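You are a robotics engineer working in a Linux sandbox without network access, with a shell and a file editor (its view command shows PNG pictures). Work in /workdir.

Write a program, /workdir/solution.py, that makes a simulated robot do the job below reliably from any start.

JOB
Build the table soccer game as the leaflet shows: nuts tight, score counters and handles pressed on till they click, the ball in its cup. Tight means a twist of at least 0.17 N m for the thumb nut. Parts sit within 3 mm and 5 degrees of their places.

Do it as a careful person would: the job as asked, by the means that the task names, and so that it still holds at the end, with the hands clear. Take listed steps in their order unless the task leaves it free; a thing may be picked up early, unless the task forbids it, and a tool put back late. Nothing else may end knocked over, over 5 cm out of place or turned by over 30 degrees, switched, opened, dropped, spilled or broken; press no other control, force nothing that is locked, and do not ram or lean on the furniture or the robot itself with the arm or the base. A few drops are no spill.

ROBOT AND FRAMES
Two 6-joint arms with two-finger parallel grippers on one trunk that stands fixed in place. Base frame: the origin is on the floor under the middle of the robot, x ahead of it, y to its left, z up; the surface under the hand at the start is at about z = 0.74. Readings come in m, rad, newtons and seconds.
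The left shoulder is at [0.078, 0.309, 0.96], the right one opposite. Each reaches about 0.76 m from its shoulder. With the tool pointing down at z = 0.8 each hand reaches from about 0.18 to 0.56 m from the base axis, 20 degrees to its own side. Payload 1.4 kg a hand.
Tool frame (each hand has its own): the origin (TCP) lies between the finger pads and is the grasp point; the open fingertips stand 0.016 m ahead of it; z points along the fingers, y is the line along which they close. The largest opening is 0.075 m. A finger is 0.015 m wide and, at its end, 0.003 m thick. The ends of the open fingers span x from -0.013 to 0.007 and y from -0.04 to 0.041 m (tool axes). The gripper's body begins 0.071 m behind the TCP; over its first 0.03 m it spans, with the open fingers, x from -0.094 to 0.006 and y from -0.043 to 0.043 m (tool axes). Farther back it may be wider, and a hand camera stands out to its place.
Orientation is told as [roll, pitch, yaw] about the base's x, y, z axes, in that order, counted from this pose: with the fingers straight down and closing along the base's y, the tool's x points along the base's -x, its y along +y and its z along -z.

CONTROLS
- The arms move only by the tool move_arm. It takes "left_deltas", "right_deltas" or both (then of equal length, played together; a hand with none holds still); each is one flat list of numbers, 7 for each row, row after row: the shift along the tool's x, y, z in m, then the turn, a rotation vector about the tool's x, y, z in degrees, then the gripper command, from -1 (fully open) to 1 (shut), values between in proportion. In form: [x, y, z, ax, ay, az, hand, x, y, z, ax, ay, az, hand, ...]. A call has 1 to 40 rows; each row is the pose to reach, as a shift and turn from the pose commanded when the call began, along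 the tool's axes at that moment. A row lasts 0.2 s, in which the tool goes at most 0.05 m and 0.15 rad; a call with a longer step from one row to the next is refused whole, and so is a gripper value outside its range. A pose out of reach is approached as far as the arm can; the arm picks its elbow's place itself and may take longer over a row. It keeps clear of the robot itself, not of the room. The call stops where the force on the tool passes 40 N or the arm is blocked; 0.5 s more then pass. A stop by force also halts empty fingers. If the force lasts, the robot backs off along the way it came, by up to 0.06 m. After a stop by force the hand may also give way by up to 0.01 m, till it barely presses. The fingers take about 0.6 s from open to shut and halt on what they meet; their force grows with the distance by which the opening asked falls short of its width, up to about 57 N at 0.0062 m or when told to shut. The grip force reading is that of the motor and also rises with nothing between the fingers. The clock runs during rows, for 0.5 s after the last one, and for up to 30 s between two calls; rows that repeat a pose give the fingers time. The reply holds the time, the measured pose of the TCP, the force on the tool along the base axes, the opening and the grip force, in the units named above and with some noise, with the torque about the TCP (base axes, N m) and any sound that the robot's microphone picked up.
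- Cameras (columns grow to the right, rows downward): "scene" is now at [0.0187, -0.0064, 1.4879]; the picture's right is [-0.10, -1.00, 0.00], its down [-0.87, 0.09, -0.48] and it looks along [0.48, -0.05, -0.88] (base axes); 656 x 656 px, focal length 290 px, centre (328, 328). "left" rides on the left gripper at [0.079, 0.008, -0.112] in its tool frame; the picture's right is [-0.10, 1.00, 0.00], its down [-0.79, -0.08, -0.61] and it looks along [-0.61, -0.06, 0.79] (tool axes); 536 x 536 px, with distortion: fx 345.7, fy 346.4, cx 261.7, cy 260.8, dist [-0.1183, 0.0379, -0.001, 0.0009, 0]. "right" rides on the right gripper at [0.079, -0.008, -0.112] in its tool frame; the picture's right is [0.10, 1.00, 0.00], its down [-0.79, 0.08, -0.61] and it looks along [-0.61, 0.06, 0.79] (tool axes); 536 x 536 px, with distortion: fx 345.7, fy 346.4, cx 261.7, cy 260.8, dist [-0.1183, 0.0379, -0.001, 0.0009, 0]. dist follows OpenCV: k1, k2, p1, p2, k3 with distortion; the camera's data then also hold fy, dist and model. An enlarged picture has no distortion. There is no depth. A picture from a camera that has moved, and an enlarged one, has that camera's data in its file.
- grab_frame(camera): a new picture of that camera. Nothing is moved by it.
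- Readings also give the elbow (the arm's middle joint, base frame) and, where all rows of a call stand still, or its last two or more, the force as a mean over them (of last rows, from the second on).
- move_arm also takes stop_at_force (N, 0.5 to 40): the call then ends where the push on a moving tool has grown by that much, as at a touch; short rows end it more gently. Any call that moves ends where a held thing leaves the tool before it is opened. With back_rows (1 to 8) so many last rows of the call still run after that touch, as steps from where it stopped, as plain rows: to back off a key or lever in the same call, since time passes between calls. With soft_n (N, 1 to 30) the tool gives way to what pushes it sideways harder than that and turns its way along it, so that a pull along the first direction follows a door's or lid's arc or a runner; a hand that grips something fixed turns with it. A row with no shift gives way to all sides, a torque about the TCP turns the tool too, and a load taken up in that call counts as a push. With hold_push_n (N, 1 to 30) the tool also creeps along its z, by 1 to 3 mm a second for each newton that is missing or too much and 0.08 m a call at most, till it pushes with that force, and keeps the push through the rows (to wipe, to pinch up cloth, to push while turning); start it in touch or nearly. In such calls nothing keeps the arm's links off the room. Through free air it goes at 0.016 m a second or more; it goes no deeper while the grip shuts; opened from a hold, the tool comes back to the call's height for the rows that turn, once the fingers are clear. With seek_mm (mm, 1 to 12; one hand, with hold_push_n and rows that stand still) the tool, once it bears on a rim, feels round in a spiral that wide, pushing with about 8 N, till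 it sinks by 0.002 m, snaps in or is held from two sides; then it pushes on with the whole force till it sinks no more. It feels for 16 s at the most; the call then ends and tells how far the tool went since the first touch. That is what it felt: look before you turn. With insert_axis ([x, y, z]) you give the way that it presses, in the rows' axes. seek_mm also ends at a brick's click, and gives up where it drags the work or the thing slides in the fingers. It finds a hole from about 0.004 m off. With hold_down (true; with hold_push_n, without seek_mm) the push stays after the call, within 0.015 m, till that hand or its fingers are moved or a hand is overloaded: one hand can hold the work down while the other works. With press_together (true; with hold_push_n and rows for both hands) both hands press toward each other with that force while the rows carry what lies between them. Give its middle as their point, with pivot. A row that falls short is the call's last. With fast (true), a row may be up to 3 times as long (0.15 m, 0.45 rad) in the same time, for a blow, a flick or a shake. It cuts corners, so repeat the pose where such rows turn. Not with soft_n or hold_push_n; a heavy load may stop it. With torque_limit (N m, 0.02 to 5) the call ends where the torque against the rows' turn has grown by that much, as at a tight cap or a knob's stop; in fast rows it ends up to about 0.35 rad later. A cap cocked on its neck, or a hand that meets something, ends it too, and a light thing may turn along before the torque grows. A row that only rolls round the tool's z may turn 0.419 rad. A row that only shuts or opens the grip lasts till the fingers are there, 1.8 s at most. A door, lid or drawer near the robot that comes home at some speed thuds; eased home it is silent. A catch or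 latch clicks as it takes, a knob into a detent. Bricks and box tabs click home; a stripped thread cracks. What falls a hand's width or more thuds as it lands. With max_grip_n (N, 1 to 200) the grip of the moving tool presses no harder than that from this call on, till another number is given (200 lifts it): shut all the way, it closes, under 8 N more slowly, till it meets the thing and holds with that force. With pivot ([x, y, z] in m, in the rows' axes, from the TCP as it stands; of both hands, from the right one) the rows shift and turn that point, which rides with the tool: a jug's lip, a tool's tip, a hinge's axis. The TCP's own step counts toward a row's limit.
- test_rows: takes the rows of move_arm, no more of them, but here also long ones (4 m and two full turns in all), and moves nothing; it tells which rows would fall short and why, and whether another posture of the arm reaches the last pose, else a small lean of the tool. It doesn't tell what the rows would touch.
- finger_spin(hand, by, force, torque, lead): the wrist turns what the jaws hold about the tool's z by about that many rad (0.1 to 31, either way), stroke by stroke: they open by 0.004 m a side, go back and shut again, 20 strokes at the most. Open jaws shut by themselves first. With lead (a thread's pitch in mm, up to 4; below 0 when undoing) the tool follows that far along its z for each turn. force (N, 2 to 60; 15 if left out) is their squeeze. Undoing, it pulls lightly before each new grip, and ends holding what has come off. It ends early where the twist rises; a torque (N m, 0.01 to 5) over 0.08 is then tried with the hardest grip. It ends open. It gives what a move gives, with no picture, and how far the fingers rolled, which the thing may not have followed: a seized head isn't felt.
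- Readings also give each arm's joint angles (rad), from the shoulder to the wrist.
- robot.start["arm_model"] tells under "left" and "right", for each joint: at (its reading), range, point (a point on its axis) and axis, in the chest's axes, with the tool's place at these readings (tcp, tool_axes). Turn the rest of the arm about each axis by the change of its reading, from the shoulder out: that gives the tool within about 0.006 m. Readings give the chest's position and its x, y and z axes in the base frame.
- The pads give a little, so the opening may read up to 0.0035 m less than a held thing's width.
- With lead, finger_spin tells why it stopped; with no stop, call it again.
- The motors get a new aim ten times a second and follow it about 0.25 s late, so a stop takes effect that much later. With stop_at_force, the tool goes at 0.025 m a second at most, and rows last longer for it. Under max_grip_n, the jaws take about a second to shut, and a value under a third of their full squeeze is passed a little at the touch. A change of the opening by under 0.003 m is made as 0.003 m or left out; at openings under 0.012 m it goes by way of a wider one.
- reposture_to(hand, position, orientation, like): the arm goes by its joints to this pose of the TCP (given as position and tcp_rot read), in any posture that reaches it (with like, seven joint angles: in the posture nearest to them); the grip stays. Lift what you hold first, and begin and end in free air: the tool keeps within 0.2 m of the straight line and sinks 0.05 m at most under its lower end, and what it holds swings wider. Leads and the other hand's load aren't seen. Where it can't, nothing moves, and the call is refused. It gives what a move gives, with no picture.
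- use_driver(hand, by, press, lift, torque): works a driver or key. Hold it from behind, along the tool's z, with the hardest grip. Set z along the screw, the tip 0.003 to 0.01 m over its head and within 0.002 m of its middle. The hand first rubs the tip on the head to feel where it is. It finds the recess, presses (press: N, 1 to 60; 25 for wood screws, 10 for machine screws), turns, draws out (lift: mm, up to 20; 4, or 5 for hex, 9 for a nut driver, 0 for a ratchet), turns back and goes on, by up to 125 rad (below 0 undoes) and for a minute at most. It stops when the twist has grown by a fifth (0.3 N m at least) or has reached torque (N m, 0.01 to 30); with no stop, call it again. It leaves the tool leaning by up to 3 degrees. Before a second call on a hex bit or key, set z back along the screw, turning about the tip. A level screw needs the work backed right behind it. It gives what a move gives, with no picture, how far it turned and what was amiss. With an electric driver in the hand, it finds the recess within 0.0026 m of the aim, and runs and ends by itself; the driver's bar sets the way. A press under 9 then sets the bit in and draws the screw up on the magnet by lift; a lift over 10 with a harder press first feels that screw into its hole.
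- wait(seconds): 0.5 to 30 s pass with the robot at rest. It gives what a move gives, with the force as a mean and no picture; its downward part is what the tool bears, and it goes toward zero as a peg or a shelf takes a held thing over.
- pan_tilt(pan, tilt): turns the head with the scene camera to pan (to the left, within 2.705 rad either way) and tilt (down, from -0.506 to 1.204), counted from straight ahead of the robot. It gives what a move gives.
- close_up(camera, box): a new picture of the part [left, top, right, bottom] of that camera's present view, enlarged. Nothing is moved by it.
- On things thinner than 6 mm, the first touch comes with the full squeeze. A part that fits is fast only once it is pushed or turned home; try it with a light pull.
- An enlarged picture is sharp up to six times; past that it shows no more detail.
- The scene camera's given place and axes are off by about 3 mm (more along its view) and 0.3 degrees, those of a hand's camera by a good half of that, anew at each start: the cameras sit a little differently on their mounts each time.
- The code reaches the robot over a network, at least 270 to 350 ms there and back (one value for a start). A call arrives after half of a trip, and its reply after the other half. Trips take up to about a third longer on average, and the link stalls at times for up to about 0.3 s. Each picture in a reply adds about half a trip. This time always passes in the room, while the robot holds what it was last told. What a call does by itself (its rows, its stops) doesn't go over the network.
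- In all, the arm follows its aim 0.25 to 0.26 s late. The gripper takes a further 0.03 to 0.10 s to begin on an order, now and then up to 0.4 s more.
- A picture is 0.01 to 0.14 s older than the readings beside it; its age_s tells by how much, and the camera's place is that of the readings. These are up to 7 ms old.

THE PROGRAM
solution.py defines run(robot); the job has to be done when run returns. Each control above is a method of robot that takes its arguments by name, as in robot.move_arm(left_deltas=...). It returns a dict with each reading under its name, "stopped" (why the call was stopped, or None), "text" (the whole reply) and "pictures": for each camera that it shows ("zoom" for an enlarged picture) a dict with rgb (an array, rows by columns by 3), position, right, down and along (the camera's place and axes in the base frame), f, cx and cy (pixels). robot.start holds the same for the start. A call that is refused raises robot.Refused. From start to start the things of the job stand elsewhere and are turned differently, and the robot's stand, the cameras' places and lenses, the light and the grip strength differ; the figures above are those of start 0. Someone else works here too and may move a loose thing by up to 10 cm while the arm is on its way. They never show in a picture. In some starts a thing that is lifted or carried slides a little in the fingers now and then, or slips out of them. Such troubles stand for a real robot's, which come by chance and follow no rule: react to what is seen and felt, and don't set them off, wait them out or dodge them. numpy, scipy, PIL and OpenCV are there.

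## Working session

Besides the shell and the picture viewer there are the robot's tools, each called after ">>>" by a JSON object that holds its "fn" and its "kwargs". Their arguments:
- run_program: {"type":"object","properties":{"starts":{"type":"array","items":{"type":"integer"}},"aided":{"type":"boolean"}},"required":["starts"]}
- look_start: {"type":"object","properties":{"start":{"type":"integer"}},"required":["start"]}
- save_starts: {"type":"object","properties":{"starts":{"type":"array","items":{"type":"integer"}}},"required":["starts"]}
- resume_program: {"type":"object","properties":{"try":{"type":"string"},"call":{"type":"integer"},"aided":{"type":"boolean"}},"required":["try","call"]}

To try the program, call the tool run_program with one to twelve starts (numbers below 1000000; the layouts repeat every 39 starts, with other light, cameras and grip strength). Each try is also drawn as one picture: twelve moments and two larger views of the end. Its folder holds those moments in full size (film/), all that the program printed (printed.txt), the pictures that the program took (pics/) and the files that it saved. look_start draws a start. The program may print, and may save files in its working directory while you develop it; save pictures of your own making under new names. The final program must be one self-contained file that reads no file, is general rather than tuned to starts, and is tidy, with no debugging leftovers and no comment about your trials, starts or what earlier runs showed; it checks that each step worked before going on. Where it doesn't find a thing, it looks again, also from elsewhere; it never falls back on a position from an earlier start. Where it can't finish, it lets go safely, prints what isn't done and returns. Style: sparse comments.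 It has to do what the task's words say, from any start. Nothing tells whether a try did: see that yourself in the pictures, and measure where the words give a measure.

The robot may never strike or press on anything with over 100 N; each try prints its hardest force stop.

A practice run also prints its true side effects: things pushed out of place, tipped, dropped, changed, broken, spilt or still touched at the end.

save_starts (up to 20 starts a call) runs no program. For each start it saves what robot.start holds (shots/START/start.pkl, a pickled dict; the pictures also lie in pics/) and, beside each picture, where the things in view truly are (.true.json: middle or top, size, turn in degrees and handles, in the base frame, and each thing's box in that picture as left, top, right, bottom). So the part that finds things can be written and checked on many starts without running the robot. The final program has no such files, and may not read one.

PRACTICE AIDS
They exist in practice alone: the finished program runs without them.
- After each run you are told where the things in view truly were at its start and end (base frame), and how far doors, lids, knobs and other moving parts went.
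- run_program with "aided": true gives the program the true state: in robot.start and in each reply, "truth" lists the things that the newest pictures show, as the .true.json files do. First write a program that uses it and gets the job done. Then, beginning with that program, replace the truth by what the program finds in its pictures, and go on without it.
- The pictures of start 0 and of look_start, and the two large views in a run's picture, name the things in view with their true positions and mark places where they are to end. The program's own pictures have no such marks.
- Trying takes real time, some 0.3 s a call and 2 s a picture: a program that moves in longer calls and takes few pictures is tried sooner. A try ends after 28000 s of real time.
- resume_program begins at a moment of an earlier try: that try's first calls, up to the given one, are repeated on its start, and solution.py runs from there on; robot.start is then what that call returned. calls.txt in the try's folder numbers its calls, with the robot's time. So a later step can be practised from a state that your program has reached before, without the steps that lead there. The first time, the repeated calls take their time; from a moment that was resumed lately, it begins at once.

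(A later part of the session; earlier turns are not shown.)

>>> {"fn": "run_program", "kwargs": {"starts": [18,19,20,21,22,23,24,25,26,49]}}

```text
start 18: the program ran to its end; ended at 5006 s after 2341 calls; force stops 2, the hardest at 40 N; side effects: none; picture: runs/044_start18/film.png
truly, at the start (base frame, m): soccer game case middle [0.509, -0.195, 0.781], turned -90.0 degrees; red defense rod middle [0.559, 0.397, 0.776], turned -76.0 degrees; blue attack rod middle [0.544, 0.308, 0.776], turned -86.0 degrees; red attack rod middle [0.567, 0.441, 0.776], turned -86.0 degrees; blue defense rod middle [0.551, 0.352, 0.776], turned -76.0 degrees; goal middle [0.298, -0.226, 0.76], turned 98.0 degrees; side rail middle [0.438, 0.236, 0.746], turned -91.0 degrees; goal middle [0.411, -0.373, 0.76], turned -108.0 degrees; side rail middle [0.622, -0.523, 0.746], turned -106.0 degrees; small ball middle [0.618, -0.353, 0.751], turned 74.0 degrees; rod handle middle [0.323, 0.055, 0.75], turned -166.0 degrees; thumb nut middle [0.632, 0.076, 0.746], turned -123.0 degrees; rod handle middle [0.397, 0.042, 0.75], turned 11.0 degrees; thumb nut middle [0.554, 0.089, 0.746], turned 95.0 degrees; rod handle middle [0.463, -0.051, 0.75], turned 158.0 degrees; thumb nut middle [0.397, -0.056, 0.746], turned -173.0 degrees
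truly, at the end (base frame, m): soccer game case middle [0.403, -0.074, 0.781], turned -92.0 degrees; red defense rod middle [0.307, -0.055, 0.785], turned 177.0 degrees; blue attack rod middle [0.37, -0.075, 0.785], turned -3.0 degrees; red attack rod middle [0.44, -0.057, 0.785], turned 178.0 degrees; blue defense rod middle [0.505, -0.08, 0.785], turned 87.0 degrees; goal middle [0.251, -0.067, 0.774], turned 87.0 degrees; side rail middle [0.409, 0.015, 0.804], turned -92.0 degrees; goal middle [0.332, -0.489, 0.755], turned 129.0 degrees; side rail middle [0.402, -0.163, 0.804], turned -92.0 degrees; small ball middle [0.618, -0.353, 0.751], turned 74.0 degrees; rod handle middle [0.364, -0.216, 0.793], turned -110.0 degrees; thumb nut middle [0.54, 0.009, 0.816], turned 160.0 degrees; rod handle middle [0.388, -0.527, 0.75], turned -90.0 degrees; thumb nut middle [0.276, 0.02, 0.816], turned 168.0 degrees; rod handle middle [0.465, -0.424, 0.751], turned -90.0 degrees; rod handle middle [0.312, 0.084, 0.794], turned -3.0 degrees
goal: a goal was not found
goal: it cannot be brought to its place
goal: it cannot be brought to its place
goal: it cannot be brought to its place
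goal: it cannot be brought to its place
goal: it cannot be brought to its place
goal: it cannot be brought to its place
goal: it cannot be brought to its place
goal: it cannot be brought to its place
GAVE UP Trouble('the goal could not be fitted')
thumb nut: a thumb nut was not found
thumb nut: a thumb nut was not found
thumb nut: a thumb nut was not found
thumb nut: a thumb nut was not found
thumb nut: a thumb nut was not found
thumb nut: it cannot be brought to its place
thumb nut: it cannot be brought to its place
thumb nut: it cannot be brought to its place
thumb nut: it cannot be brought to its place
thumb nut: it cannot be brought to its place
GAVE UP Trouble('the thumb nut could not be fitted')
handle of the red defense rod: it cannot be pressed
handle of the red defense rod: it cannot be pressed
handle of the red defense rod: it cannot be pressed
handle of the red defense rod: it cannot be pressed
handle of the red defense rod: it cannot be pressed
handle of the red defense rod: it cannot be pressed
handle of the red defense rod: it cannot be pressed
ile "solution.py", line 2380, in clamp
    self.travel(arm, shifted(T, -0.02 * way), alone=not loads)
    ~~~~~~~~~~~^^^^^^^^^^^^^^^^^^^^^^^^^^^^^^^^^^^^^^^^^^^^^^^
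  File "solution.py", line 2539, in _dropping
    if _TAPE[0].t > CAP: raise Cap()
                         ^^^^^^^^^^^
<run_path>.Cap

start 19: the program ran to its end; ended at 5001 s after 2247 calls; force stops 0; side effects: none; picture: runs/044_start19/film.png
truly, at the start (base frame, m): soccer game case middle [0.402, -0.153, 0.781], turned -90.0 degrees; red defense rod middle [0.343, 0.445, 0.776], turned -84.0 degrees; blue attack rod middle [0.344, 0.355, 0.776], turned -93.0 degrees; red attack rod middle [0.343, 0.49, 0.776], turned -93.0 degrees; blue defense rod middle [0.343, 0.4, 0.776], turned -84.0 degrees; goal middle [0.292, -0.465, 0.76], turned -33.0 degrees; side rail middle [0.361, 0.224, 0.746], turned -61.0 degrees; goal middle [0.224, -0.302, 0.76], turned -31.0 degrees; side rail middle [0.339, -0.397, 0.746], turned 90.0 degrees; rod handle middle [0.202, 0.096, 0.75], turned -179.0 degrees; thumb nut middle [0.31, 0.009, 0.746], turned -93.0 degrees; rod handle middle [0.239, 0.043, 0.75], turned -1.0 degrees; thumb nut middle [0.252, 0.107, 0.746], turned -33.0 degrees; rod handle middle [0.457, 0.019, 0.75], turned 171.0 degrees; thumb nut middle [0.479, 0.095, 0.746], turned -141.0 degrees; rod handle middle [0.393, 0.089, 0.75], turned 26.0 degrees
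truly, at the end (base frame, m): soccer game case middle [0.445, -0.035, 0.781], turned -90.0 degrees; red defense rod middle [0.345, -0.012, 0.785], turned 0.0 degrees; blue attack rod middle [0.412, -0.04, 0.785], turned -180.0 degrees; red attack rod middle [0.48, -0.019, 0.785], turned 0.0 degrees; blue defense rod middle [0.547, -0.041, 0.785], turned 0.0 degrees; goal middle [0.601, -0.034, 0.774], turned -89.0 degrees; side rail middle [0.447, -0.123, 0.804], turned 90.0 degrees; goal middle [0.292, -0.034, 0.774], turned 90.0 degrees; side rail middle [0.446, 0.055, 0.804], turned 90.0 degrees; thumb nut middle [0.579, 0.054, 0.816], turned -134.0 degrees; rod handle middle [0.48, 0.12, 0.794], turned 0.0 degrees; thumb nut middle [0.314, -0.123, 0.816], turned 179.0 degrees; rod handle middle [0.412, -0.18, 0.794], turned -179.0 degrees; thumb nut middle [0.315, 0.055, 0.816], turned -170.0 degrees; rod handle middle [0.346, 0.127, 0.794], turned 0.0 degrees; thumb nut middle [0.578, -0.124, 0.816], turned -105.0 degrees
goal: a ball was not found
handle of the red defense rod: it cannot be pressed
handle of the blue defense rod: it cannot be brought to its place
handle of the blue defense rod: a move was cut short
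handle of the blue defense rod: a move was cut short
handle of the blue defense rod: a move was cut short
handle of the blue defense rod: a move was cut short
handle of the blue defense rod: a move was cut short
handle of the blue defense rod: a move was cut short
handle of the blue defense rod: a move was cut short
handle of the blue defense rod: a move was cut short
GAVE UP Trouble('the handle of the blue defense rod could not be fitted')
ball: a ball was not found
ball: a ball was not found
ball: a ball was not found
ball: a ball was not found
ball: a ball was not found
ball: a ball was not found
ball: a ball was not found
ball: a ball was not found
weep
    yield self.visit(arm, T[best])
          ~~~~~~~~~~^^^^^^^^^^^^^^
  File "solution.py", line 1295, in visit
    self.travel(arm, T)
    ~~~~~~~~~~~^^^^^^^^
  File "solution.py", line 2539, in _dropping
    if _TAPE[0].t > CAP: raise Cap()
                         ^^^^^^^^^^^
<run_path>.Cap

start 20: the program ran to its end; ended at 3851 s after 1769 calls; force stops 0; side effects: none; picture: runs/044_start20/film.png
truly, at the start (base frame, m): soccer game case middle [0.426, -0.172, 0.781], turned -91.0 degrees; red defense rod middle [0.458, 0.445, 0.776], turned -93.0 degrees; blue attack rod middle [0.47, 0.355, 0.776], turned -98.0 degrees; red attack rod middle [0.452, 0.489, 0.776], turned -98.0 degrees; blue defense rod middle [0.464, 0.4, 0.776], turned -93.0 degrees; goal middle [0.356, -0.443, 0.76], turned 146.0 degrees; side rail middle [0.422, 0.236, 0.746], turned -78.0 degrees; goal middle [0.275, -0.319, 0.76], turned 163.0 degrees; side rail middle [0.468, -0.37, 0.746], turned -90.0 degrees; small ball middle [0.246, -0.388, 0.751], turned 34.0 degrees; rod handle middle [0.286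, 0.08, 0.75], turned 161.0 degrees; thumb nut middle [0.664, 0.143, 0.746], turned -146.0 degrees; rod handle middle [0.296, -0.021, 0.75], turned -7.0 degrees; thumb nut middle [0.618, 0.009, 0.746], turned 172.0 degrees; rod handle middle [0.386, 0.068, 0.75], turned 172.0 degrees; thumb nut middle [0.661, 0.196, 0.746], turned 70.0 degrees
truly, at the end (base frame, m): soccer game case middle [0.469, -0.033, 0.781], turned -78.0 degrees; red defense rod middle [0.368, -0.039, 0.785], turned 12.0 degrees; blue attack rod middle [0.439, -0.053, 0.785], turned 12.0 degrees; red attack rod middle [0.5, -0.011, 0.785], turned -168.0 degrees; blue defense rod middle [0.57, -0.025, 0.785], turned 12.0 degrees; goal middle [0.62, -0.001, 0.774], turned -79.0 degrees; side rail middle [0.489, -0.12, 0.804], turned 102.0 degrees; goal middle [0.318, -0.063, 0.774], turned 102.0 degrees; side rail middle [0.451, 0.055, 0.804], turned -78.0 degrees; small ball middle [0.323, -0.132, 0.788], turned -104.0 degrees; rod handle middle [0.34, 0.098, 0.794], turned 12.0 degrees; thumb nut middle [0.359, -0.147, 0.816], turned -54.0 degrees; rod handle middle [0.468, -0.189, 0.794], turned -168.0 degrees; thumb nut middle [0.323, 0.028, 0.816], turned 137.0 degrees; rod handle middle [0.6, -0.161, 0.794], turned 8.0 degrees; rod handle middle [0.471, 0.126, 0.794], turned 12.0 degrees
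thumb nut: it did not go in
not done: []

start 21: the program ran to its end; ended at 4228 s after 1935 calls; force stops 0; side effects: none; picture: runs/044_start21/film.png
truly, at the start (base frame, m): soccer game case middle [0.428, -0.169, 0.781], turned -85.0 degrees; red defense rod middle [0.505, 0.41, 0.776], turned -43.0 degrees; blue attack rod middle [0.491, 0.321, 0.776], turned -53.0 degrees; red attack rod middle [0.511, 0.455, 0.776], turned -53.0 degrees; blue defense rod middle [0.498, 0.366, 0.776], turned -43.0 degrees; goal middle [0.475, -0.466, 0.76], turned -74.0 degrees; side rail middle [0.42, 0.25, 0.746], turned -90.0 degrees; goal middle [0.538, -0.335, 0.76], turned 29.0 degrees; side rail middle [0.475, -0.396, 0.746], turned -90.0 degrees; small ball middle [0.417, -0.023, 0.751], turned 138.0 degrees; rod handle middle [0.269, 0.098, 0.75], turned 166.0 degrees; rod handle middle [0.325, 0.106, 0.75], turned -12.0 degrees; thumb nut middle [0.592, 0.146, 0.746], turned 35.0 degrees; rod handle middle [0.407, 0.101, 0.75], turned -169.0 degrees; thumb nut middle [0.59, -0.014, 0.746], turned 142.0 degrees; rod handle middle [0.465, 0.069, 0.75], turned 20.0 degrees
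truly, at the end (base frame, m): soccer game case middle [0.447, -0.04, 0.781], turned -79.0 degrees; red defense rod middle [0.346, -0.044, 0.785], turned 11.0 degrees; blue attack rod middle [0.417, -0.058, 0.785], turned 11.0 degrees; red attack rod middle [0.478, -0.017, 0.785], turned -170.0 degrees; blue defense rod middle [0.547, -0.032, 0.785], turned 11.0 degrees; goal middle [0.296, -0.068, 0.774], turned 101.0 degrees; side rail middle [0.431, 0.049, 0.804], turned -79.0 degrees; goal middle [0.599, -0.009, 0.774], turned -79.0 degrees; side rail middle [0.465, -0.126, 0.804], turned -79.0 degrees; small ball middle [0.3, -0.138, 0.788], turned 17.0 degrees; rod handle middle [0.575, -0.168, 0.794], turned 10.0 degrees; thumb nut middle [0.301, 0.023, 0.816], turned 129.0 degrees; rod handle middle [0.444, -0.195, 0.794], turned 11.0 degrees; rod handle middle [0.451, 0.12, 0.794], turned 11.0 degrees; thumb nut middle [0.336, -0.152, 0.816], turned 136.0 degrees; rod handle middle [0.32, 0.092, 0.794], turned 11.0 degrees
handle of the red defense rod: it cannot be pressed
handle of the red defense rod: it cannot be pressed
handle of the red defense rod: it cannot be pressed
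not done: []

start 22: the program ran to its end; ended at 2815 s after 1290 calls; force stops 0; side effects: kicker counter0 on the floor; picture: runs/044_start22/film.png
truly, at the start (base frame, m): soccer game case middle [0.409, -0.195, 0.781], turned -90.0 degrees; red defense rod middle [0.355, 0.391, 0.776], turned -86.0 degrees; blue attack rod middle [0.351, 0.301, 0.776], turned -94.0 degrees; red attack rod middle [0.357, 0.435, 0.776], turned -94.0 degrees; blue defense rod middle [0.353, 0.346, 0.776], turned -86.0 degrees; goal middle [0.26, -0.367, 0.76], turned 3.0 degrees; side rail middle [0.35, 0.215, 0.746], turned -101.0 degrees; goal middle [0.511, -0.358, 0.76], turned 161.0 degrees; side rail middle [0.345, -0.437, 0.746], turned -84.0 degrees; small ball middle [0.195, -0.318, 0.751], turned 71.0 degrees; rod handle middle [0.234, 0.009, 0.75], turned 156.0 degrees; thumb nut middle [0.381, -0.01, 0.746], turned 125.0 degrees; rod handle middle [0.306, 0.05, 0.75], turned -2.0 degrees; thumb nut middle [0.572, 0.163, 0.746], turned 107.0 degrees; rod handle middle [0.323, -0.045, 0.75], turned -168.0 degrees; thumb nut middle [0.196, -0.095, 0.746], turned 50.0 degrees
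truly, at the end (base frame, m): soccer game case middle [0.5, 0.241, 0.81], turned -63.0 degrees; red defense rod middle [0.412, 0.199, 0.815], turned -79.0 degrees; blue attack rod middle [0.482, 0.205, 0.805], turned -66.0 degrees; red attack rod middle [0.529, 0.257, 0.815], turned -27.0 degrees; blue defense rod middle [0.603, 0.265, 0.805], turned -67.0 degrees; goal middle [0.639, 0.312, 0.803], turned -64.0 degrees; side rail middle [0.468, 0.308, 0.864], turned 117.0 degrees; goal middle [0.363, 0.174, 0.803], turned 118.0 degrees; side rail middle [0.543, 0.16, 0.8], turned -64.0 degrees; small ball middle [0.195, -0.318, 0.751], turned 71.0 degrees; rod handle middle [0.347, -0.434, 0.751], turned -179.0 degrees; thumb nut middle [0.426, 0.097, 0.811], turned 85.0 degrees; rod handle middle [0.272, -0.477, 0.75], turned -29.0 degrees; thumb nut middle [0.588, 0.363, 0.875], turned 60.0 degrees; rod handle middle [0.226, -0.403, 0.751], turned 76.0 degrees; thumb nut middle [0.179, -0.087, 0.746], turned 65.0 degrees
thumb nut: a move was cut short
thumb nut: a move was cut short
thumb nut: a move was cut short
thumb nut: a move was cut short
thumb nut: a move was cut short
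thumb nut: a move was cut short
thumb nut: a move was cut short
thumb nut: a move was cut short
thumb nut: a move was cut short
GAVE UP Trouble('the thumb nut could not be fitted')
handle of the red defense rod: the case was not found
handle of the red defense rod: the case was not found
handle of the red defense rod: the case was not found
handle of the red defense rod: the case was not found
handle of the red defense rod: the case was not found
handle of the red defense rod: the case was not found
handle of the red defense rod: the case was not found
handle of the red defense rod: the case was not found
handle of the red defense rod: the case was not found
GAVE UP Trouble('the handle of the red defense rod could not be fitted')
ball: the case was not found
ball: the case was not found
ball: the case was not found
ball: the case was not found
ball: the case was not found
ball: the case was not found
ball: the case was not found
ball: the case was not found
ball: the case was not found
GAVE UP Trouble('the ball could not be fitted')
The right arm could not be parked: a move was cut short
not done: ['thumb nut', 'thumb nut', 'handle of the red defense rod', 'handle of the red attack rod', 'handle of the blue attack rod', 'handle of the blue defense rod', 'ball']

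start 23: the program ran to its end; ended at 3569 s after 1394 calls; force stops 0; side effects: none; picture: runs/044_start23/film.png
truly, at the start (base frame, m): soccer game case middle [0.432, -0.18, 0.781], turned -92.0 degrees; red defense rod middle [0.47, 0.378, 0.776], turned -38.0 degrees; blue attack rod middle [0.451, 0.29, 0.776], turned -46.0 degrees; red attack rod middle [0.48, 0.422, 0.776], turned -46.0 degrees; blue defense rod middle [0.46, 0.334, 0.776], turned -38.0 degrees; goal middle [0.363, -0.349, 0.76], turned -175.0 degrees; side rail middle [0.387, 0.213, 0.746], turned -87.0 degrees; goal middle [0.316, -0.515, 0.76], turned -170.0 degrees; side rail middle [0.539, -0.431, 0.746], turned -83.0 degrees; small ball middle [0.292, -0.334, 0.751], turned -24.0 degrees; rod handle middle [0.383, 0.115, 0.75], turned -170.0 degrees; thumb nut middle [0.297, 0.001, 0.746], turned -171.0 degrees; rod handle middle [0.352, -0.02, 0.75], turned -5.0 degrees; thumb nut middle [0.626, 0.153, 0.746], turned -48.0 degrees; rod handle middle [0.412, 0.031, 0.75], turned 167.0 degrees; thumb nut middle [0.528, 0.142, 0.746], turned -48.0 degrees
truly, at the end (base frame, m): soccer game case middle [0.337, -0.087, 0.781], turned -47.0 degrees; red defense rod middle [0.257, -0.146, 0.785], turned 43.0 degrees; blue attack rod middle [0.327, -0.125, 0.785], turned -138.0 degrees; red attack rod middle [0.35, -0.051, 0.785], turned 42.0 degrees; blue defense rod middle [0.424, -0.034, 0.785], turned 132.0 degrees; goal middle [0.225, -0.19, 0.774], turned 132.0 degrees; side rail middle [0.279, -0.021, 0.804], turned 132.0 degrees; goal middle [0.304, -0.518, 0.76], turned -169.0 degrees; side rail middle [0.397, -0.153, 0.804], turned -48.0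 degrees; small ball middle [0.298, -0.41, 0.751], turned 156.0 degrees; rod handle middle [0.265, -0.335, 0.75], turned -179.0 degrees; rod handle middle [0.372, -0.379, 0.75], turned -59.0 degrees; thumb nut middle [0.495, -0.063, 0.816], turned 70.0 degrees; rod handle middle [0.461, -0.29, 0.75], turned 121.0 degrees; thumb nut middle [0.375, 0.068, 0.816], turned -29.0 degrees; rod handle middle [0.355, -0.307, 0.75], turned -59.0 degrees
lace
thumb nut: it cannot be brought to its place
thumb nut: the way for the case could not be cleared
thumb nut: the way for the case could not be cleared
thumb nut: the way for the case could not be cleared
thumb nut: the way for the case could not be cleared
thumb nut: the way for the case could not be cleared
thumb nut: the way for the case could not be cleared
thumb nut: the way for the case could not be cleared
GAVE UP Trouble('the thumb nut could not be fitted')
red score counter: the way for the case could not be cleared
red score counter: the way for the case could not be cleared
red score counter: the way for the case could not be cleared
red score counter: the way for the case could not be cleared
red score counter: the way for the case could not be cleared
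red score counter: the way for the case could not be cleared
red score counter: the way for the case could not be cleared
red score counter: the way for the case could not be cleared
red score counter: the way for the case could not be cleared
GAVE UP Trouble('the red score counter could not be fitted')
handle of the blue attack rod: the way for the case could not be cleared
handle of the blue attack rod: the way for the case could not be cleared
handle of the blue attack rod: the way for the case could not be cleared
handle of the blue attack rod: the way for the case could not be cleared
handle of the blue attack rod: the way for the case could not be cleared
handle of the blue attack rod: the way for the case could not be cleared
handle of the blue attack rod: the way for the case could not be cleared
handle of the blue attack rod: the way for the case could not be cleared
handle of the blue attack rod: the way for the case could not be cleared
GAVE UP Trouble('the handle of the blue attack rod could not be fitted')
ball: the way for the case could not be cleared
ball: the way for the case could not be cleared
ball: the way for the case could not be cleared
ball: the way for the case could not be cleared
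ball: the way for the case could not be cleared
ball: the way for the case could not be cleared
ball: the way for the case could not be cleared
ball: the way for the case could not be cleared
ball: the way for the case could not be cleared
GAVE UP Trouble('the ball could not be fitted')
not done: ['goal', 'thumb nut', 'thumb nut', 'red score counter', 'handle of the red defense rod', 'handle of the red attack rod', 'handle of the blue attack rod', 'handle of the blue defense rod', 'ball']

start 24: the program ran to its end; ended at 3848 s after 1755 calls; force stops 0; side effects: none; picture: runs/044_start24/film.png
truly, at the start (base frame, m): soccer game case middle [0.459, -0.145, 0.781], turned -90.0 degrees; red defense rod middle [0.492, 0.454, 0.776], turned -76.0 degrees; blue attack rod middle [0.48, 0.365, 0.776], turned -86.0 degrees; red attack rod middle [0.499, 0.498, 0.776], turned -86.0 degrees; blue defense rod middle [0.486, 0.409, 0.776], turned -76.0 degrees; goal middle [0.263, -0.342, 0.76], turned -1.0 degrees; side rail middle [0.514, 0.287, 0.746], turned -89.0 degrees; goal middle [0.355, -0.331, 0.76], turned -90.0 degrees; side rail middle [0.414, -0.448, 0.746], turned -92.0 degrees; rod handle middle [0.267, 0.028, 0.75], turned 175.0 degrees; thumb nut middle [0.29, 0.334, 0.746], turned 97.0 degrees; rod handle middle [0.319, 0.064, 0.75], turned -5.0 degrees; thumb nut middle [0.305, 0.164, 0.746], turned -156.0 degrees; rod handle middle [0.381, 0.016, 0.75], turned 161.0 degrees; thumb nut middle [0.489, 0.031, 0.746], turned 165.0 degrees; rod handle middle [0.381, 0.096, 0.75], turned -13.0 degrees
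truly, at the end (base frame, m): soccer game case middle [0.459, -0.024, 0.781], turned -76.0 degrees; red defense rod middle [0.359, -0.034, 0.785], turned 14.0 degrees; blue attack rod middle [0.428, -0.046, 0.785], turned 14.0 degrees; red attack rod middle [0.49, -0.002, 0.785], turned 14.0 degrees; blue defense rod middle [0.557, -0.011, 0.785], turned 14.0 degrees; goal middle [0.609, 0.014, 0.774], turned -75.0 degrees; side rail middle [0.44, 0.063, 0.804], turned -76.0 degrees; goal middle [0.31, -0.059, 0.774], turned 104.0 degrees; side rail middle [0.481, -0.111, 0.804], turned -76.0 degrees; small ball middle [0.317, -0.128, 0.788], turned 99.0 degrees; rod handle middle [0.462, -0.181, 0.794], turned -166.0 degrees; thumb nut middle [0.353, -0.141, 0.816], turned -38.0 degrees; rod handle middle [0.326, 0.101, 0.794], turned 14.0 degrees; thumb nut middle [0.609, -0.079, 0.816], turned 159.0 degrees; rod handle middle [0.456, 0.133, 0.794], turned -167.0 degrees; thumb nut middle [0.567, 0.094, 0.816], turned -73.0 degrees
ball: it did not go in
not done: []

start 25: the program ran to its end; ended at 2710 s after 1246 calls; force stops 0; side effects: kicker case on the floor; kicker rod0 on the floor; kicker rod1 on the floor; kicker nut1 on the floor; kicker rod2 on the floor; kicker nut2 on the floor; picture: runs/044_start25/film.png
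truly, at the start (base frame, m): soccer game case middle [0.464, -0.205, 0.781], turned -90.0 degrees; red defense rod middle [0.458, 0.405, 0.776], turned -87.0 degrees; blue attack rod middle [0.466, 0.315, 0.776], turned -94.0 degrees; red attack rod middle [0.454, 0.45, 0.776], turned -94.0 degrees; blue defense rod middle [0.462, 0.36, 0.776], turned -87.0 degrees; goal middle [0.293, -0.374, 0.76], turned 113.0 degrees; side rail middle [0.625, 0.223, 0.746], turned 105.0 degrees; goal middle [0.396, -0.384, 0.76], turned 76.0 degrees; side rail middle [0.49, -0.473, 0.746], turned -82.0 degrees; small ball middle [0.576, -0.349, 0.751], turned -60.0 degrees; rod handle middle [0.438, 0.106, 0.75], turned 156.0 degrees; thumb nut middle [0.392, 0.167, 0.746], turned 2.0 degrees; rod handle middle [0.377, 0.047, 0.75], turned -12.0 degrees; thumb nut middle [0.468, -0.02, 0.746], turned 66.0 degrees; rod handle middle [0.413, -0.038, 0.75], turned -168.0 degrees; thumb nut middle [0.311, 0.196, 0.746], turned 55.0 degrees
truly, at the end (base frame, m): soccer game case middle [0.015, -0.476, 0.042], turned 68.0 degrees; red defense rod middle [-0.079, -0.46, 0.021], turned 158.0 degrees; blue attack rod middle [-0.005, -0.454, 0.021], turned 158.0 degrees; red attack rod middle [0.036, -0.502, 0.021], turned -22.0 degrees; blue defense rod middle [0.111, -0.492, 0.021], turned -22.0 degrees; goal middle [0.4, -0.654, 0.015], turned 119.0 degrees; side rail middle [0.051, -0.394, 0.018], turned 67.0 degrees; small ball middle [0.576, -0.349, 0.751], turned -60.0 degrees; rod handle middle [0.438, 0.106, 0.75], turned 156.0 degrees; thumb nut middle [0.392, 0.167, 0.746], turned 2.0 degrees; rod handle middle [0.316, -0.402, 0.75], turned -168.0 degrees; thumb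 nut middle [-0.072, -0.344, 0.006], turned 68.0 degrees; rod handle middle [0.307, -0.525, 0.75], turned -3.0 degrees; thumb nut middle [-0.14, -0.509, 0.006], turned -61.0 degrees; rod handle middle [0.316, 0.156, 0.75], turned -33.0 degrees; thumb nut middle [0.172, -0.444, 0.006], turned -24.0 degrees
blue defense rod: it did not go in
blue defense rod: it did not go in
side rail: the side rail was dropped
thumb nut: the case was not found
thumb nut: the case was not found
thumb nut: the case was not found
thumb nut: the case was not found
thumb nut: the case was not found
thumb nut: the case was not found
thumb nut: the case was not found
thumb nut: the case was not found
thumb nut: the case was not found
GAVE UP Trouble('the thumb nut could not be fitted')
blue score counter: a blue score counter was not found
blue score counter: the case was not found
blue score counter: the case was not found
blue score counter: the case was not found
blue score counter: the case was not found
blue score counter: the case was not found
blue score counter: the case was not found
blue score counter: the case was not found
blue score counter: the case was not found
GAVE UP Trouble('the blue score counter could not be fitted')
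handle of the blue attack rod: the case was not found
handle of the blue attack rod: the case was not found
handle of the blue attack rod: the case was not found
handle of the blue attack rod: the case was not found
handle of the blue attack rod: the case was not found
handle of the blue attack rod: the case was not found
handle of the blue attack rod: the case was not found
handle of the blue attack rod: the case was not found
handle of the blue attack rod: the case was not found
GAVE UP Trouble('the handle of the blue attack rod could not be fitted')
ball: the case was not found
ball: the case was not found
ball: the case was not found
ball: the case was not found
ball: the case was not found
ball: the case was not found
ball: the case was not found
ball: the case was not found
ball: the case was not found
GAVE UP Trouble('the ball could not be fitted')
not done: ['thumb nut', 'red score counter', 'blue score counter', 'handle of the red defense rod', 'handle of the red attack rod', 'handle of the blue attack rod', 'handle of the blue defense rod', 'ball']

start 26: the program ran to its end; ended at 2612 s after 1074 calls; force stops 0; side effects: kicker ball on the floor; picture: runs/044_start26/film.png
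truly, at the start (base frame, m): soccer game case middle [0.46, -0.186, 0.781], turned 80.0 degrees; red defense rod middle [0.459, 0.368, 0.776], turned -43.0 degrees; blue attack rod middle [0.437, 0.281, 0.776], turned -52.0 degrees; red attack rod middle [0.47, 0.412, 0.776], turned -52.0 degrees; blue defense rod middle [0.448, 0.325, 0.776], turned -43.0 degrees; goal middle [0.288, -0.39, 0.76], turned 174.0 degrees; side rail middle [0.42, 0.2, 0.746], turned -90.0 degrees; goal middle [0.557, -0.369, 0.76], turned 108.0 degrees; side rail middle [0.465, -0.517, 0.746], turned -92.0 degrees; small ball middle [0.412, -0.342, 0.751], turned 27.0 degrees; rod handle middle [0.249, 0.003, 0.75], turned 172.0 degrees; thumb nut middle [0.624, 0.137, 0.746], turned -24.0 degrees; rod handle middle [0.305, 0.04, 0.75], turned 10.0 degrees; thumb nut middle [0.353, 0.153, 0.746], turned -58.0 degrees; rod handle middle [0.409, 0.053, 0.75], turned 173.0 degrees; thumb nut middle [0.416, 0.13, 0.746], turned 176.0 degrees
truly, at the end (base frame, m): soccer game case middle [0.439, -0.235, 0.781], turned 141.0 degrees; red defense rod middle [0.514, -0.168, 0.785], turned 41.0 degrees; blue attack rod middle [0.451, -0.202, 0.785], turned -126.0 degrees; red attack rod middle [0.437, -0.278, 0.785], turned -56.0 degrees; blue defense rod middle [0.374, -0.312, 0.785], turned -23.0 degrees; goal middle [0.536, -0.116, 0.774], turned -40.0 degrees; side rail middle [0.369, -0.18, 0.804], turned -39.0 degrees; goal middle [0.342, -0.356, 0.774], turned 141.0 degrees; side rail middle [0.509, -0.292, 0.804], turned -39.0 degrees; rod handle middle [0.27, -0.426, 0.75], turned 17.0 degrees; thumb nut middle [0.624, 0.137, 0.746], turned -24.0 degrees; rod handle middle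 [0.303, -0.514, 0.75], turned -43.0 degrees; thumb nut middle [0.452, -0.078, 0.816], turned -70.0 degrees; rod handle middle [0.393, -0.493, 0.75], turned -27.0 degrees; thumb nut middle [0.286, -0.283, 0.816], turned -128.0 degrees; rod handle middle [0.305, 0.182, 0.751], turned 48.0 degrees
thumb nut: the case is not where it was
thumb nut: the way for the case could not be cleared
thumb nut: the way for the case could not be cleared
thumb nut: the way for the case could not be cleared
thumb nut: the way for the case could not be cleared
thumb nut: the way for the case could not be cleared
thumb nut: the way for the case could not be cleared
thumb nut: the way for the case could not be cleared
thumb nut: the way for the case could not be cleared
thumb nut: the way for the case could not be cleared
GAVE UP Trouble('the thumb nut could not be fitted')
handle of the blue attack rod: the way for the case could not be cleared
handle of the blue attack rod: the way for the case could not be cleared
handle of the blue attack rod: the way for the case could not be cleared
handle of the blue attack rod: the way for the case could not be cleared
handle of the blue attack rod: the way for the case could not be cleared
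handle of the blue attack rod: the way for the case could not be cleared
handle of the blue attack rod: the way for the case could not be cleared
handle of the blue attack rod: the way for the case could not be cleared
handle of the blue attack rod: the way for the case could not be cleared
GAVE UP Trouble('the handle of the blue attack rod could not be fitted')
ball: the way for the case could not be cleared
ball: the way for the case could not be cleared
ball: the way for the case could not be cleared
ball: the way for the case could not be cleared
ball: the way for the case could not be cleared
ball: the way for the case could not be cleared
ball: the way for the case could not be cleared
ball: the way for the case could not be cleared
ball: the way for the case could not be cleared
GAVE UP Trouble('the ball could not be fitted')
not done: ['thumb nut', 'handle of the red defense rod', 'handle of the red attack rod', 'handle of the blue attack rod', 'handle of the blue defense rod', 'ball']

start 49: the program ran to its end; ended at 4323 s after 1947 calls; force stops 0; side effects: none; picture: runs/044_start49/film.png
truly, at the start (base frame, m): soccer game case middle [0.504, -0.216, 0.781], turned -90.0 degrees; red defense rod middle [0.501, 0.38, 0.776], turned -84.0 degrees; blue attack rod middle [0.503, 0.29, 0.776], turned -92.0 degrees; red attack rod middle [0.5, 0.425, 0.776], turned -92.0 degrees; blue defense rod middle [0.502, 0.335, 0.776], turned -84.0 degrees; goal middle [0.423, -0.366, 0.76], turned -166.0 degrees; side rail middle [0.532, 0.228, 0.746], turned 92.0 degrees; goal middle [0.509, -0.07, 0.76], turned -15.0 degrees; side rail middle [0.579, -0.488, 0.746], turned 111.0 degrees; small ball middle [0.372, -0.427, 0.751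], turned 142.0 degrees; rod handle middle [0.434, 0.109, 0.75], turned 171.0 degrees; thumb nut middle [0.327, 0.125, 0.746], turned 70.0 degrees; rod handle middle [0.334, 0.037, 0.75], turned 24.0 degrees; thumb nut middle [0.527, 0.177, 0.746], turned 170.0 degrees; rod handle middle [0.414, 0.028, 0.75], turned -174.0 degrees; thumb nut middle [0.722, 0.046, 0.746], turned -111.0 degrees
truly, at the end (base frame, m): soccer game case middle [0.445, -0.044, 0.781], turned -79.0 degrees; red defense rod middle [0.345, -0.046, 0.785], turned 51.0 degrees; blue attack rod middle [0.415, -0.063, 0.785], turned 6.0 degrees; red attack rod middle [0.478, -0.022, 0.785], turned -174.0 degrees; blue defense rod middle [0.547, -0.035, 0.785], turned -169.0 degrees; goal middle [0.295, -0.072, 0.774], turned 100.0 degrees; side rail middle [0.43, 0.044, 0.804], turned 101.0 degrees; goal middle [0.598, -0.014, 0.774], turned -78.0 degrees; side rail middle [0.464, -0.131, 0.804], turned 101.0 degrees; small ball middle [0.298, -0.141, 0.788], turned -8.0 degrees; rod handle middle [0.32, 0.091, 0.794], turned 11.0 degrees; thumb nut middle [0.3, 0.019, 0.816], turned -142.0 degrees; rod handle middle [0.573, -0.172, 0.794], turned 10.0 degrees; thumb nut middle [0.334, -0.156, 0.816], turned 59.0 degrees; rod handle middle [0.442, -0.2, 0.794], turned 10.0 degrees; rod handle middle [0.452, 0.115, 0.794], turned 13.0 degrees
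goal: a goal was not found
goal: a goal was not found
not done: []
```

```bash
cd /workdir/dev; for s in 22 25; do echo "=== $s"; grep -n "TROUBLE\|DONE\|stand\|case off\|tow\|STOPPED\|heard\|GAVE\|REFUSED\|out of reach" ../runs/044_start$s/log.txt | sed 's/  */ /g' | cut -c1-150 | head -60; done
```

```text
=== 22
43:[94 217s] DONE goal
93:[152 345s] DONE goal
95:[152 345s] stand red attack rod 8.0 [ 385. -180.] 33 [1.71 0.16]
96:[152 345s] tow red score counter right [560.65 -68.16 771.02] 15.0 [-48.91 10.4 0. ]
98:[158 368s] towed [-1.07 5.65 4.29 -1.2 0.25 0.03]
116:[211 478s] case off [-2.91 0.66 0. 0. 0. 0.49]
139:[237 531s] DONE red attack rod
167:[262 584s] DONE red defense rod
217:[314 696s] DONE blue defense rod
271:[370 818s] DONE blue attack rod
294:[393 863s] DONE side rail
331:[432 941s] DONE side rail
389:[540 1164s] DONE thumb nut
463:[671 1435s] DONE thumb nut
465:[671 1435s] tow thumb nut right [185.28 -97.81 767.99] 15.0 [63.95 28.47 0. ]
467:[675 1453s] ["right hand out of reach, approached as far as the arm can: row 9 (row 9: the arm would meet the robot's body; short by 0.006 m and 0
468:[676 1454s] ["right hand out of reach, approached as far as the arm can: row 1 (row 1: the arm would meet the robot's body; short by 0.003 m and 0
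469:[677 1455s] ["right hand out of reach, approached as far as the arm can: row 1 (row 1: the arm would meet the robot's body; short by 0.02 m and 0.
470:[677 1455s] towed [ 15.92 49.17 -16.3 0. -0.07 -0.07]
473:[686 1470s] tow thumb nut left [164.59 10.22 768.2 ] 15.0 [86.99 96.61 0. ]
474:[688 1485s] STOPPED move_arm stopped in row 22 (left hand): the arm was blocked (arm near the robot's body); the commanded pose is now the measure
475:[691 1490s] ["left hand out of reach, approached as far as the arm can: row 7 (row 7: the arm would meet the robot's body; short by 0.006 m and 0.
476:[691 1490s] TROUBLE a move was cut short
478:[699 1505s] tow thumb nut left [164.59 10.22 768.2 ] 15.0 [86.99 96.61 0. ]
479:[701 1516s] ["left hand out of reach, approached as far as the arm can: row 20 (row 20: the arm would meet the robot's body; short by 0.003 m and 
480:[704 1521s] ["left hand out of reach, approached as far as the arm can: row 9 (row 9: the arm would meet the robot's body; short by 0.007 m and 0.
481:[704 1521s] TROUBLE a move was cut short
483:[712 1536s] tow thumb nut left [164.59 10.22 768.2 ] 15.0 [86.99 96.61 0. ]
484:[714 1547s] ["left hand out of reach, approached as far as the arm can: row 21 (row 21: the arm would meet the robot's body; short by 0.007 m and 
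485:[717 1552s] ["left hand out of reach, approached as far as the arm can: row 9 (row 9: the arm would meet the robot's body; short by 0.009 m and 0.
486:[717 1552s] TROUBLE a move was cut short
488:[725 1567s] stand thumb nut 6.3 [ 410. -180.] -12 [4.65 0.01]
508:[777 1683s] case off [-4.46 1.72 0. 0. 0. -0.44]
509:[777 1683s] tow thumb nut left [164.59 10.22 768.2 ] 15.0 [86.99 96.61 0. ]
510:[779 1694s] ["left hand out of reach, approached as far as the arm can: row 20 (row 20: the arm would meet the robot's body; short by 0.003 m and 
511:[782 1700s] ["left hand out of reach, approached as far as the arm can: row 9 (row 9: the arm would meet the robot's body; short by 0.006 m and 0.
512:[782 1700s] TROUBLE a move was cut short
514:[790 1715s] tow thumb nut left [164.59 10.22 768.2 ] 15.0 [86.99 96.61 0. ]
515:[792 1726s] ["left hand out of reach, approached as far as the arm can: row 20 (row 20: the arm would meet the robot's body; short by 0.003 m and 
516:[795 1732s] ["left hand out of reach, approached as far as the arm can: row 9 (row 9: the arm would meet the robot's body; short by 0.007 m and 0.
517:[795 1732s] TROUBLE a move was cut short
519:[803 1747s] stand thumb nut 5.2 [ 410. -230.] -15 [4. 0.01]
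527:[826 1796s] case off [-3.02 1.4 0. 0. 0. -0.76]
528:[826 1796s] tow thumb nut left [164.59 10.22 768.2 ] 15.0 [86.99 96.61 0. ]
529:[828 1807s] ["left hand out of reach, approached as far as the arm can: row 20 (row 20: the arm would meet the robot's body; short by 0.003 m and 
530:[831 1813s] ["left hand out of reach, approached as far as the arm can: row 9 (row 9: the arm would meet the robot's body; short by 0.005 m and 0.
531:[831 1813s] TROUBLE a move was cut short
533:[839 1828s] tow thumb nut left [164.59 10.22 768.2 ] 15.0 [86.99 96.61 0. ]
534:[841 1839s] ["left hand out of reach, approached as far as the arm can: row 21 (row 21: the arm would meet the robot's body; short by 0.006 m and 
535:[844 1845s] ["left hand out of reach, approached as far as the arm can: row 9 (row 9: the arm would meet the robot's body; short by 0.006 m and 0.
536:[844 1845s] TROUBLE a move was cut short
538:[852 1860s] stand thumb nut 5.2 [ 430. -200.] -27 [4.01 0.04]
546:[876 1911s] case off [-7.13 -5.11 0. 0. 0. 1.23]
547:[876 1911s] tow thumb nut left [164.59 10.22 768.2 ] 15.0 [86.99 96.61 0. ]
548:[878 1923s] ["left hand out of reach, approached as far as the arm can: row 21 (row 21: the arm would meet the robot's body; short by 0.007 m and 
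549:[881 1929s] ["left hand out of reach, approached as far as the arm can: row 9 (row 9: the arm would meet the robot's body; short by 0.004 m and 0.
550:[881 1929s] TROUBLE a move was cut short
552:[889 1944s] tow thumb nut left [164.59 10.22 768.2 ] 15.0 [86.99 96.61 0. ]
553:[891 1955s] ["left hand out of reach, approached as far as the arm can: row 20 (row 20: the arm would meet the robot's body; short by 0.003 m and 
554:[894 1961s] ["left hand out of reach, approached as far as the arm can: row 9 (row 9: the arm would meet the robot's body; short by 0.007 m and 0.
=== 25
47:[91 204s] DONE goal
49:[91 204s] stand goal 10.1 [ 395. -170.] 6 [2587.97 1.21]
78:[144 328s] case off [-9.25 -0.35 0. 0. 0. 0.44]
105:[172 384s] DONE goal
154:[214 474s] DONE red attack rod
178:[239 527s] DONE red defense rod
193:[256 569s] TROUBLE it did not go in
209:[285 634s] TROUBLE it did not go in
261:[349 771s] DONE blue defense rod
307:[399 882s] DONE blue attack rod
331:[423 931s] DONE side rail
350:[451 1007s] STOPPED move_arm stopped in row 6 (right hand): the held thing left the tool; the commanded pose is now the measured one
351:[453 1009s] TROUBLE the side rail was dropped
378:[493 1088s] DONE side rail
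436:[600 1314s] DONE thumb nut
494:[716 1565s] STOPPED move_arm stopped in row 7 (right hand): the held thing left the tool; the commanded pose is now the measured one
501:[729 1580s] DONE thumb nut
569:[868 1850s] STOPPED move_arm stopped in row 17 (right hand): the held thing left the tool; the commanded pose is now the measured one
576:[881 1864s] DONE thumb nut
578:[881 1864s] stand thumb nut 6.3 [ 425. -240.] 42 [2.9 0. ]
587:[894 1908s] heard thud, thud, thud, thud
595:[905 1932s] TROUBLE the case was not found
599:[911 1946s] TROUBLE the case was not found
603:[917 1959s] TROUBLE the case was not found
607:[923 1972s] TROUBLE the case was not found
611:[929 1985s] TROUBLE the case was not found
615:[935 1998s] TROUBLE the case was not found
619:[941 2012s] TROUBLE the case was not found
623:[947 2025s] TROUBLE the case was not found
627:[953 2038s] TROUBLE the case was not found
628:[953 2038s] GAVE UP the thumb nut could not be fitted 
636:[1007 2159s] TROUBLE a blue score counter was not found
640:[1013 2177s] TROUBLE the case was not found
644:[1019 2190s] TROUBLE the case was not found
648:[1025 2203s] TROUBLE the case was not found
652:[1031 2216s] TROUBLE the case was not found
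656:[1037 2230s] TROUBLE the case was not found
660:[1043 2243s] TROUBLE the case was not found
664:[1049 2256s] TROUBLE the case was not found
668:[1055 2269s] TROUBLE the case was not found
669:[1055 2269s] GAVE UP the blue score counter could not be fitted 
674:[1061 2282s] stand handle of the blue attack rod 6.5 [420. -40.] 0 [14.13 0.04]
709:[1118 2427s] TROUBLE the case was not found
713:[1124 2441s] TROUBLE the case was not found
717:[1130 2455s] TROUBLE the case was not found
721:[1136 2469s] TROUBLE the case was not found
725:[1142 2482s] TROUBLE the case was not found
729:[1148 2496s] TROUBLE the case was not found
733:[1154 2509s] TROUBLE the case was not found
737:[1160 2523s] TROUBLE the case was not found
741:[1166 2536s] TROUBLE the case was not found
742:[1166 2536s] GAVE UP the handle of the blue attack rod could not be fitted 
747:[1172 2550s] stand ball 5.4 [455. -40.] 0 [24.72 1.57]
754:[1180 2568s] TROUBLE the case was not found
758:[1186 2582s] TROUBLE the case was not found
762:[1192 2596s] TROUBLE the case was not found
766:[1198 2609s] TROUBLE the case was not found
770:[1204 2622s] TROUBLE the case was not found
774:[1210 2636s] TROUBLE the case was not found
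778:[1216 2650s] TROUBLE the case was not found
```

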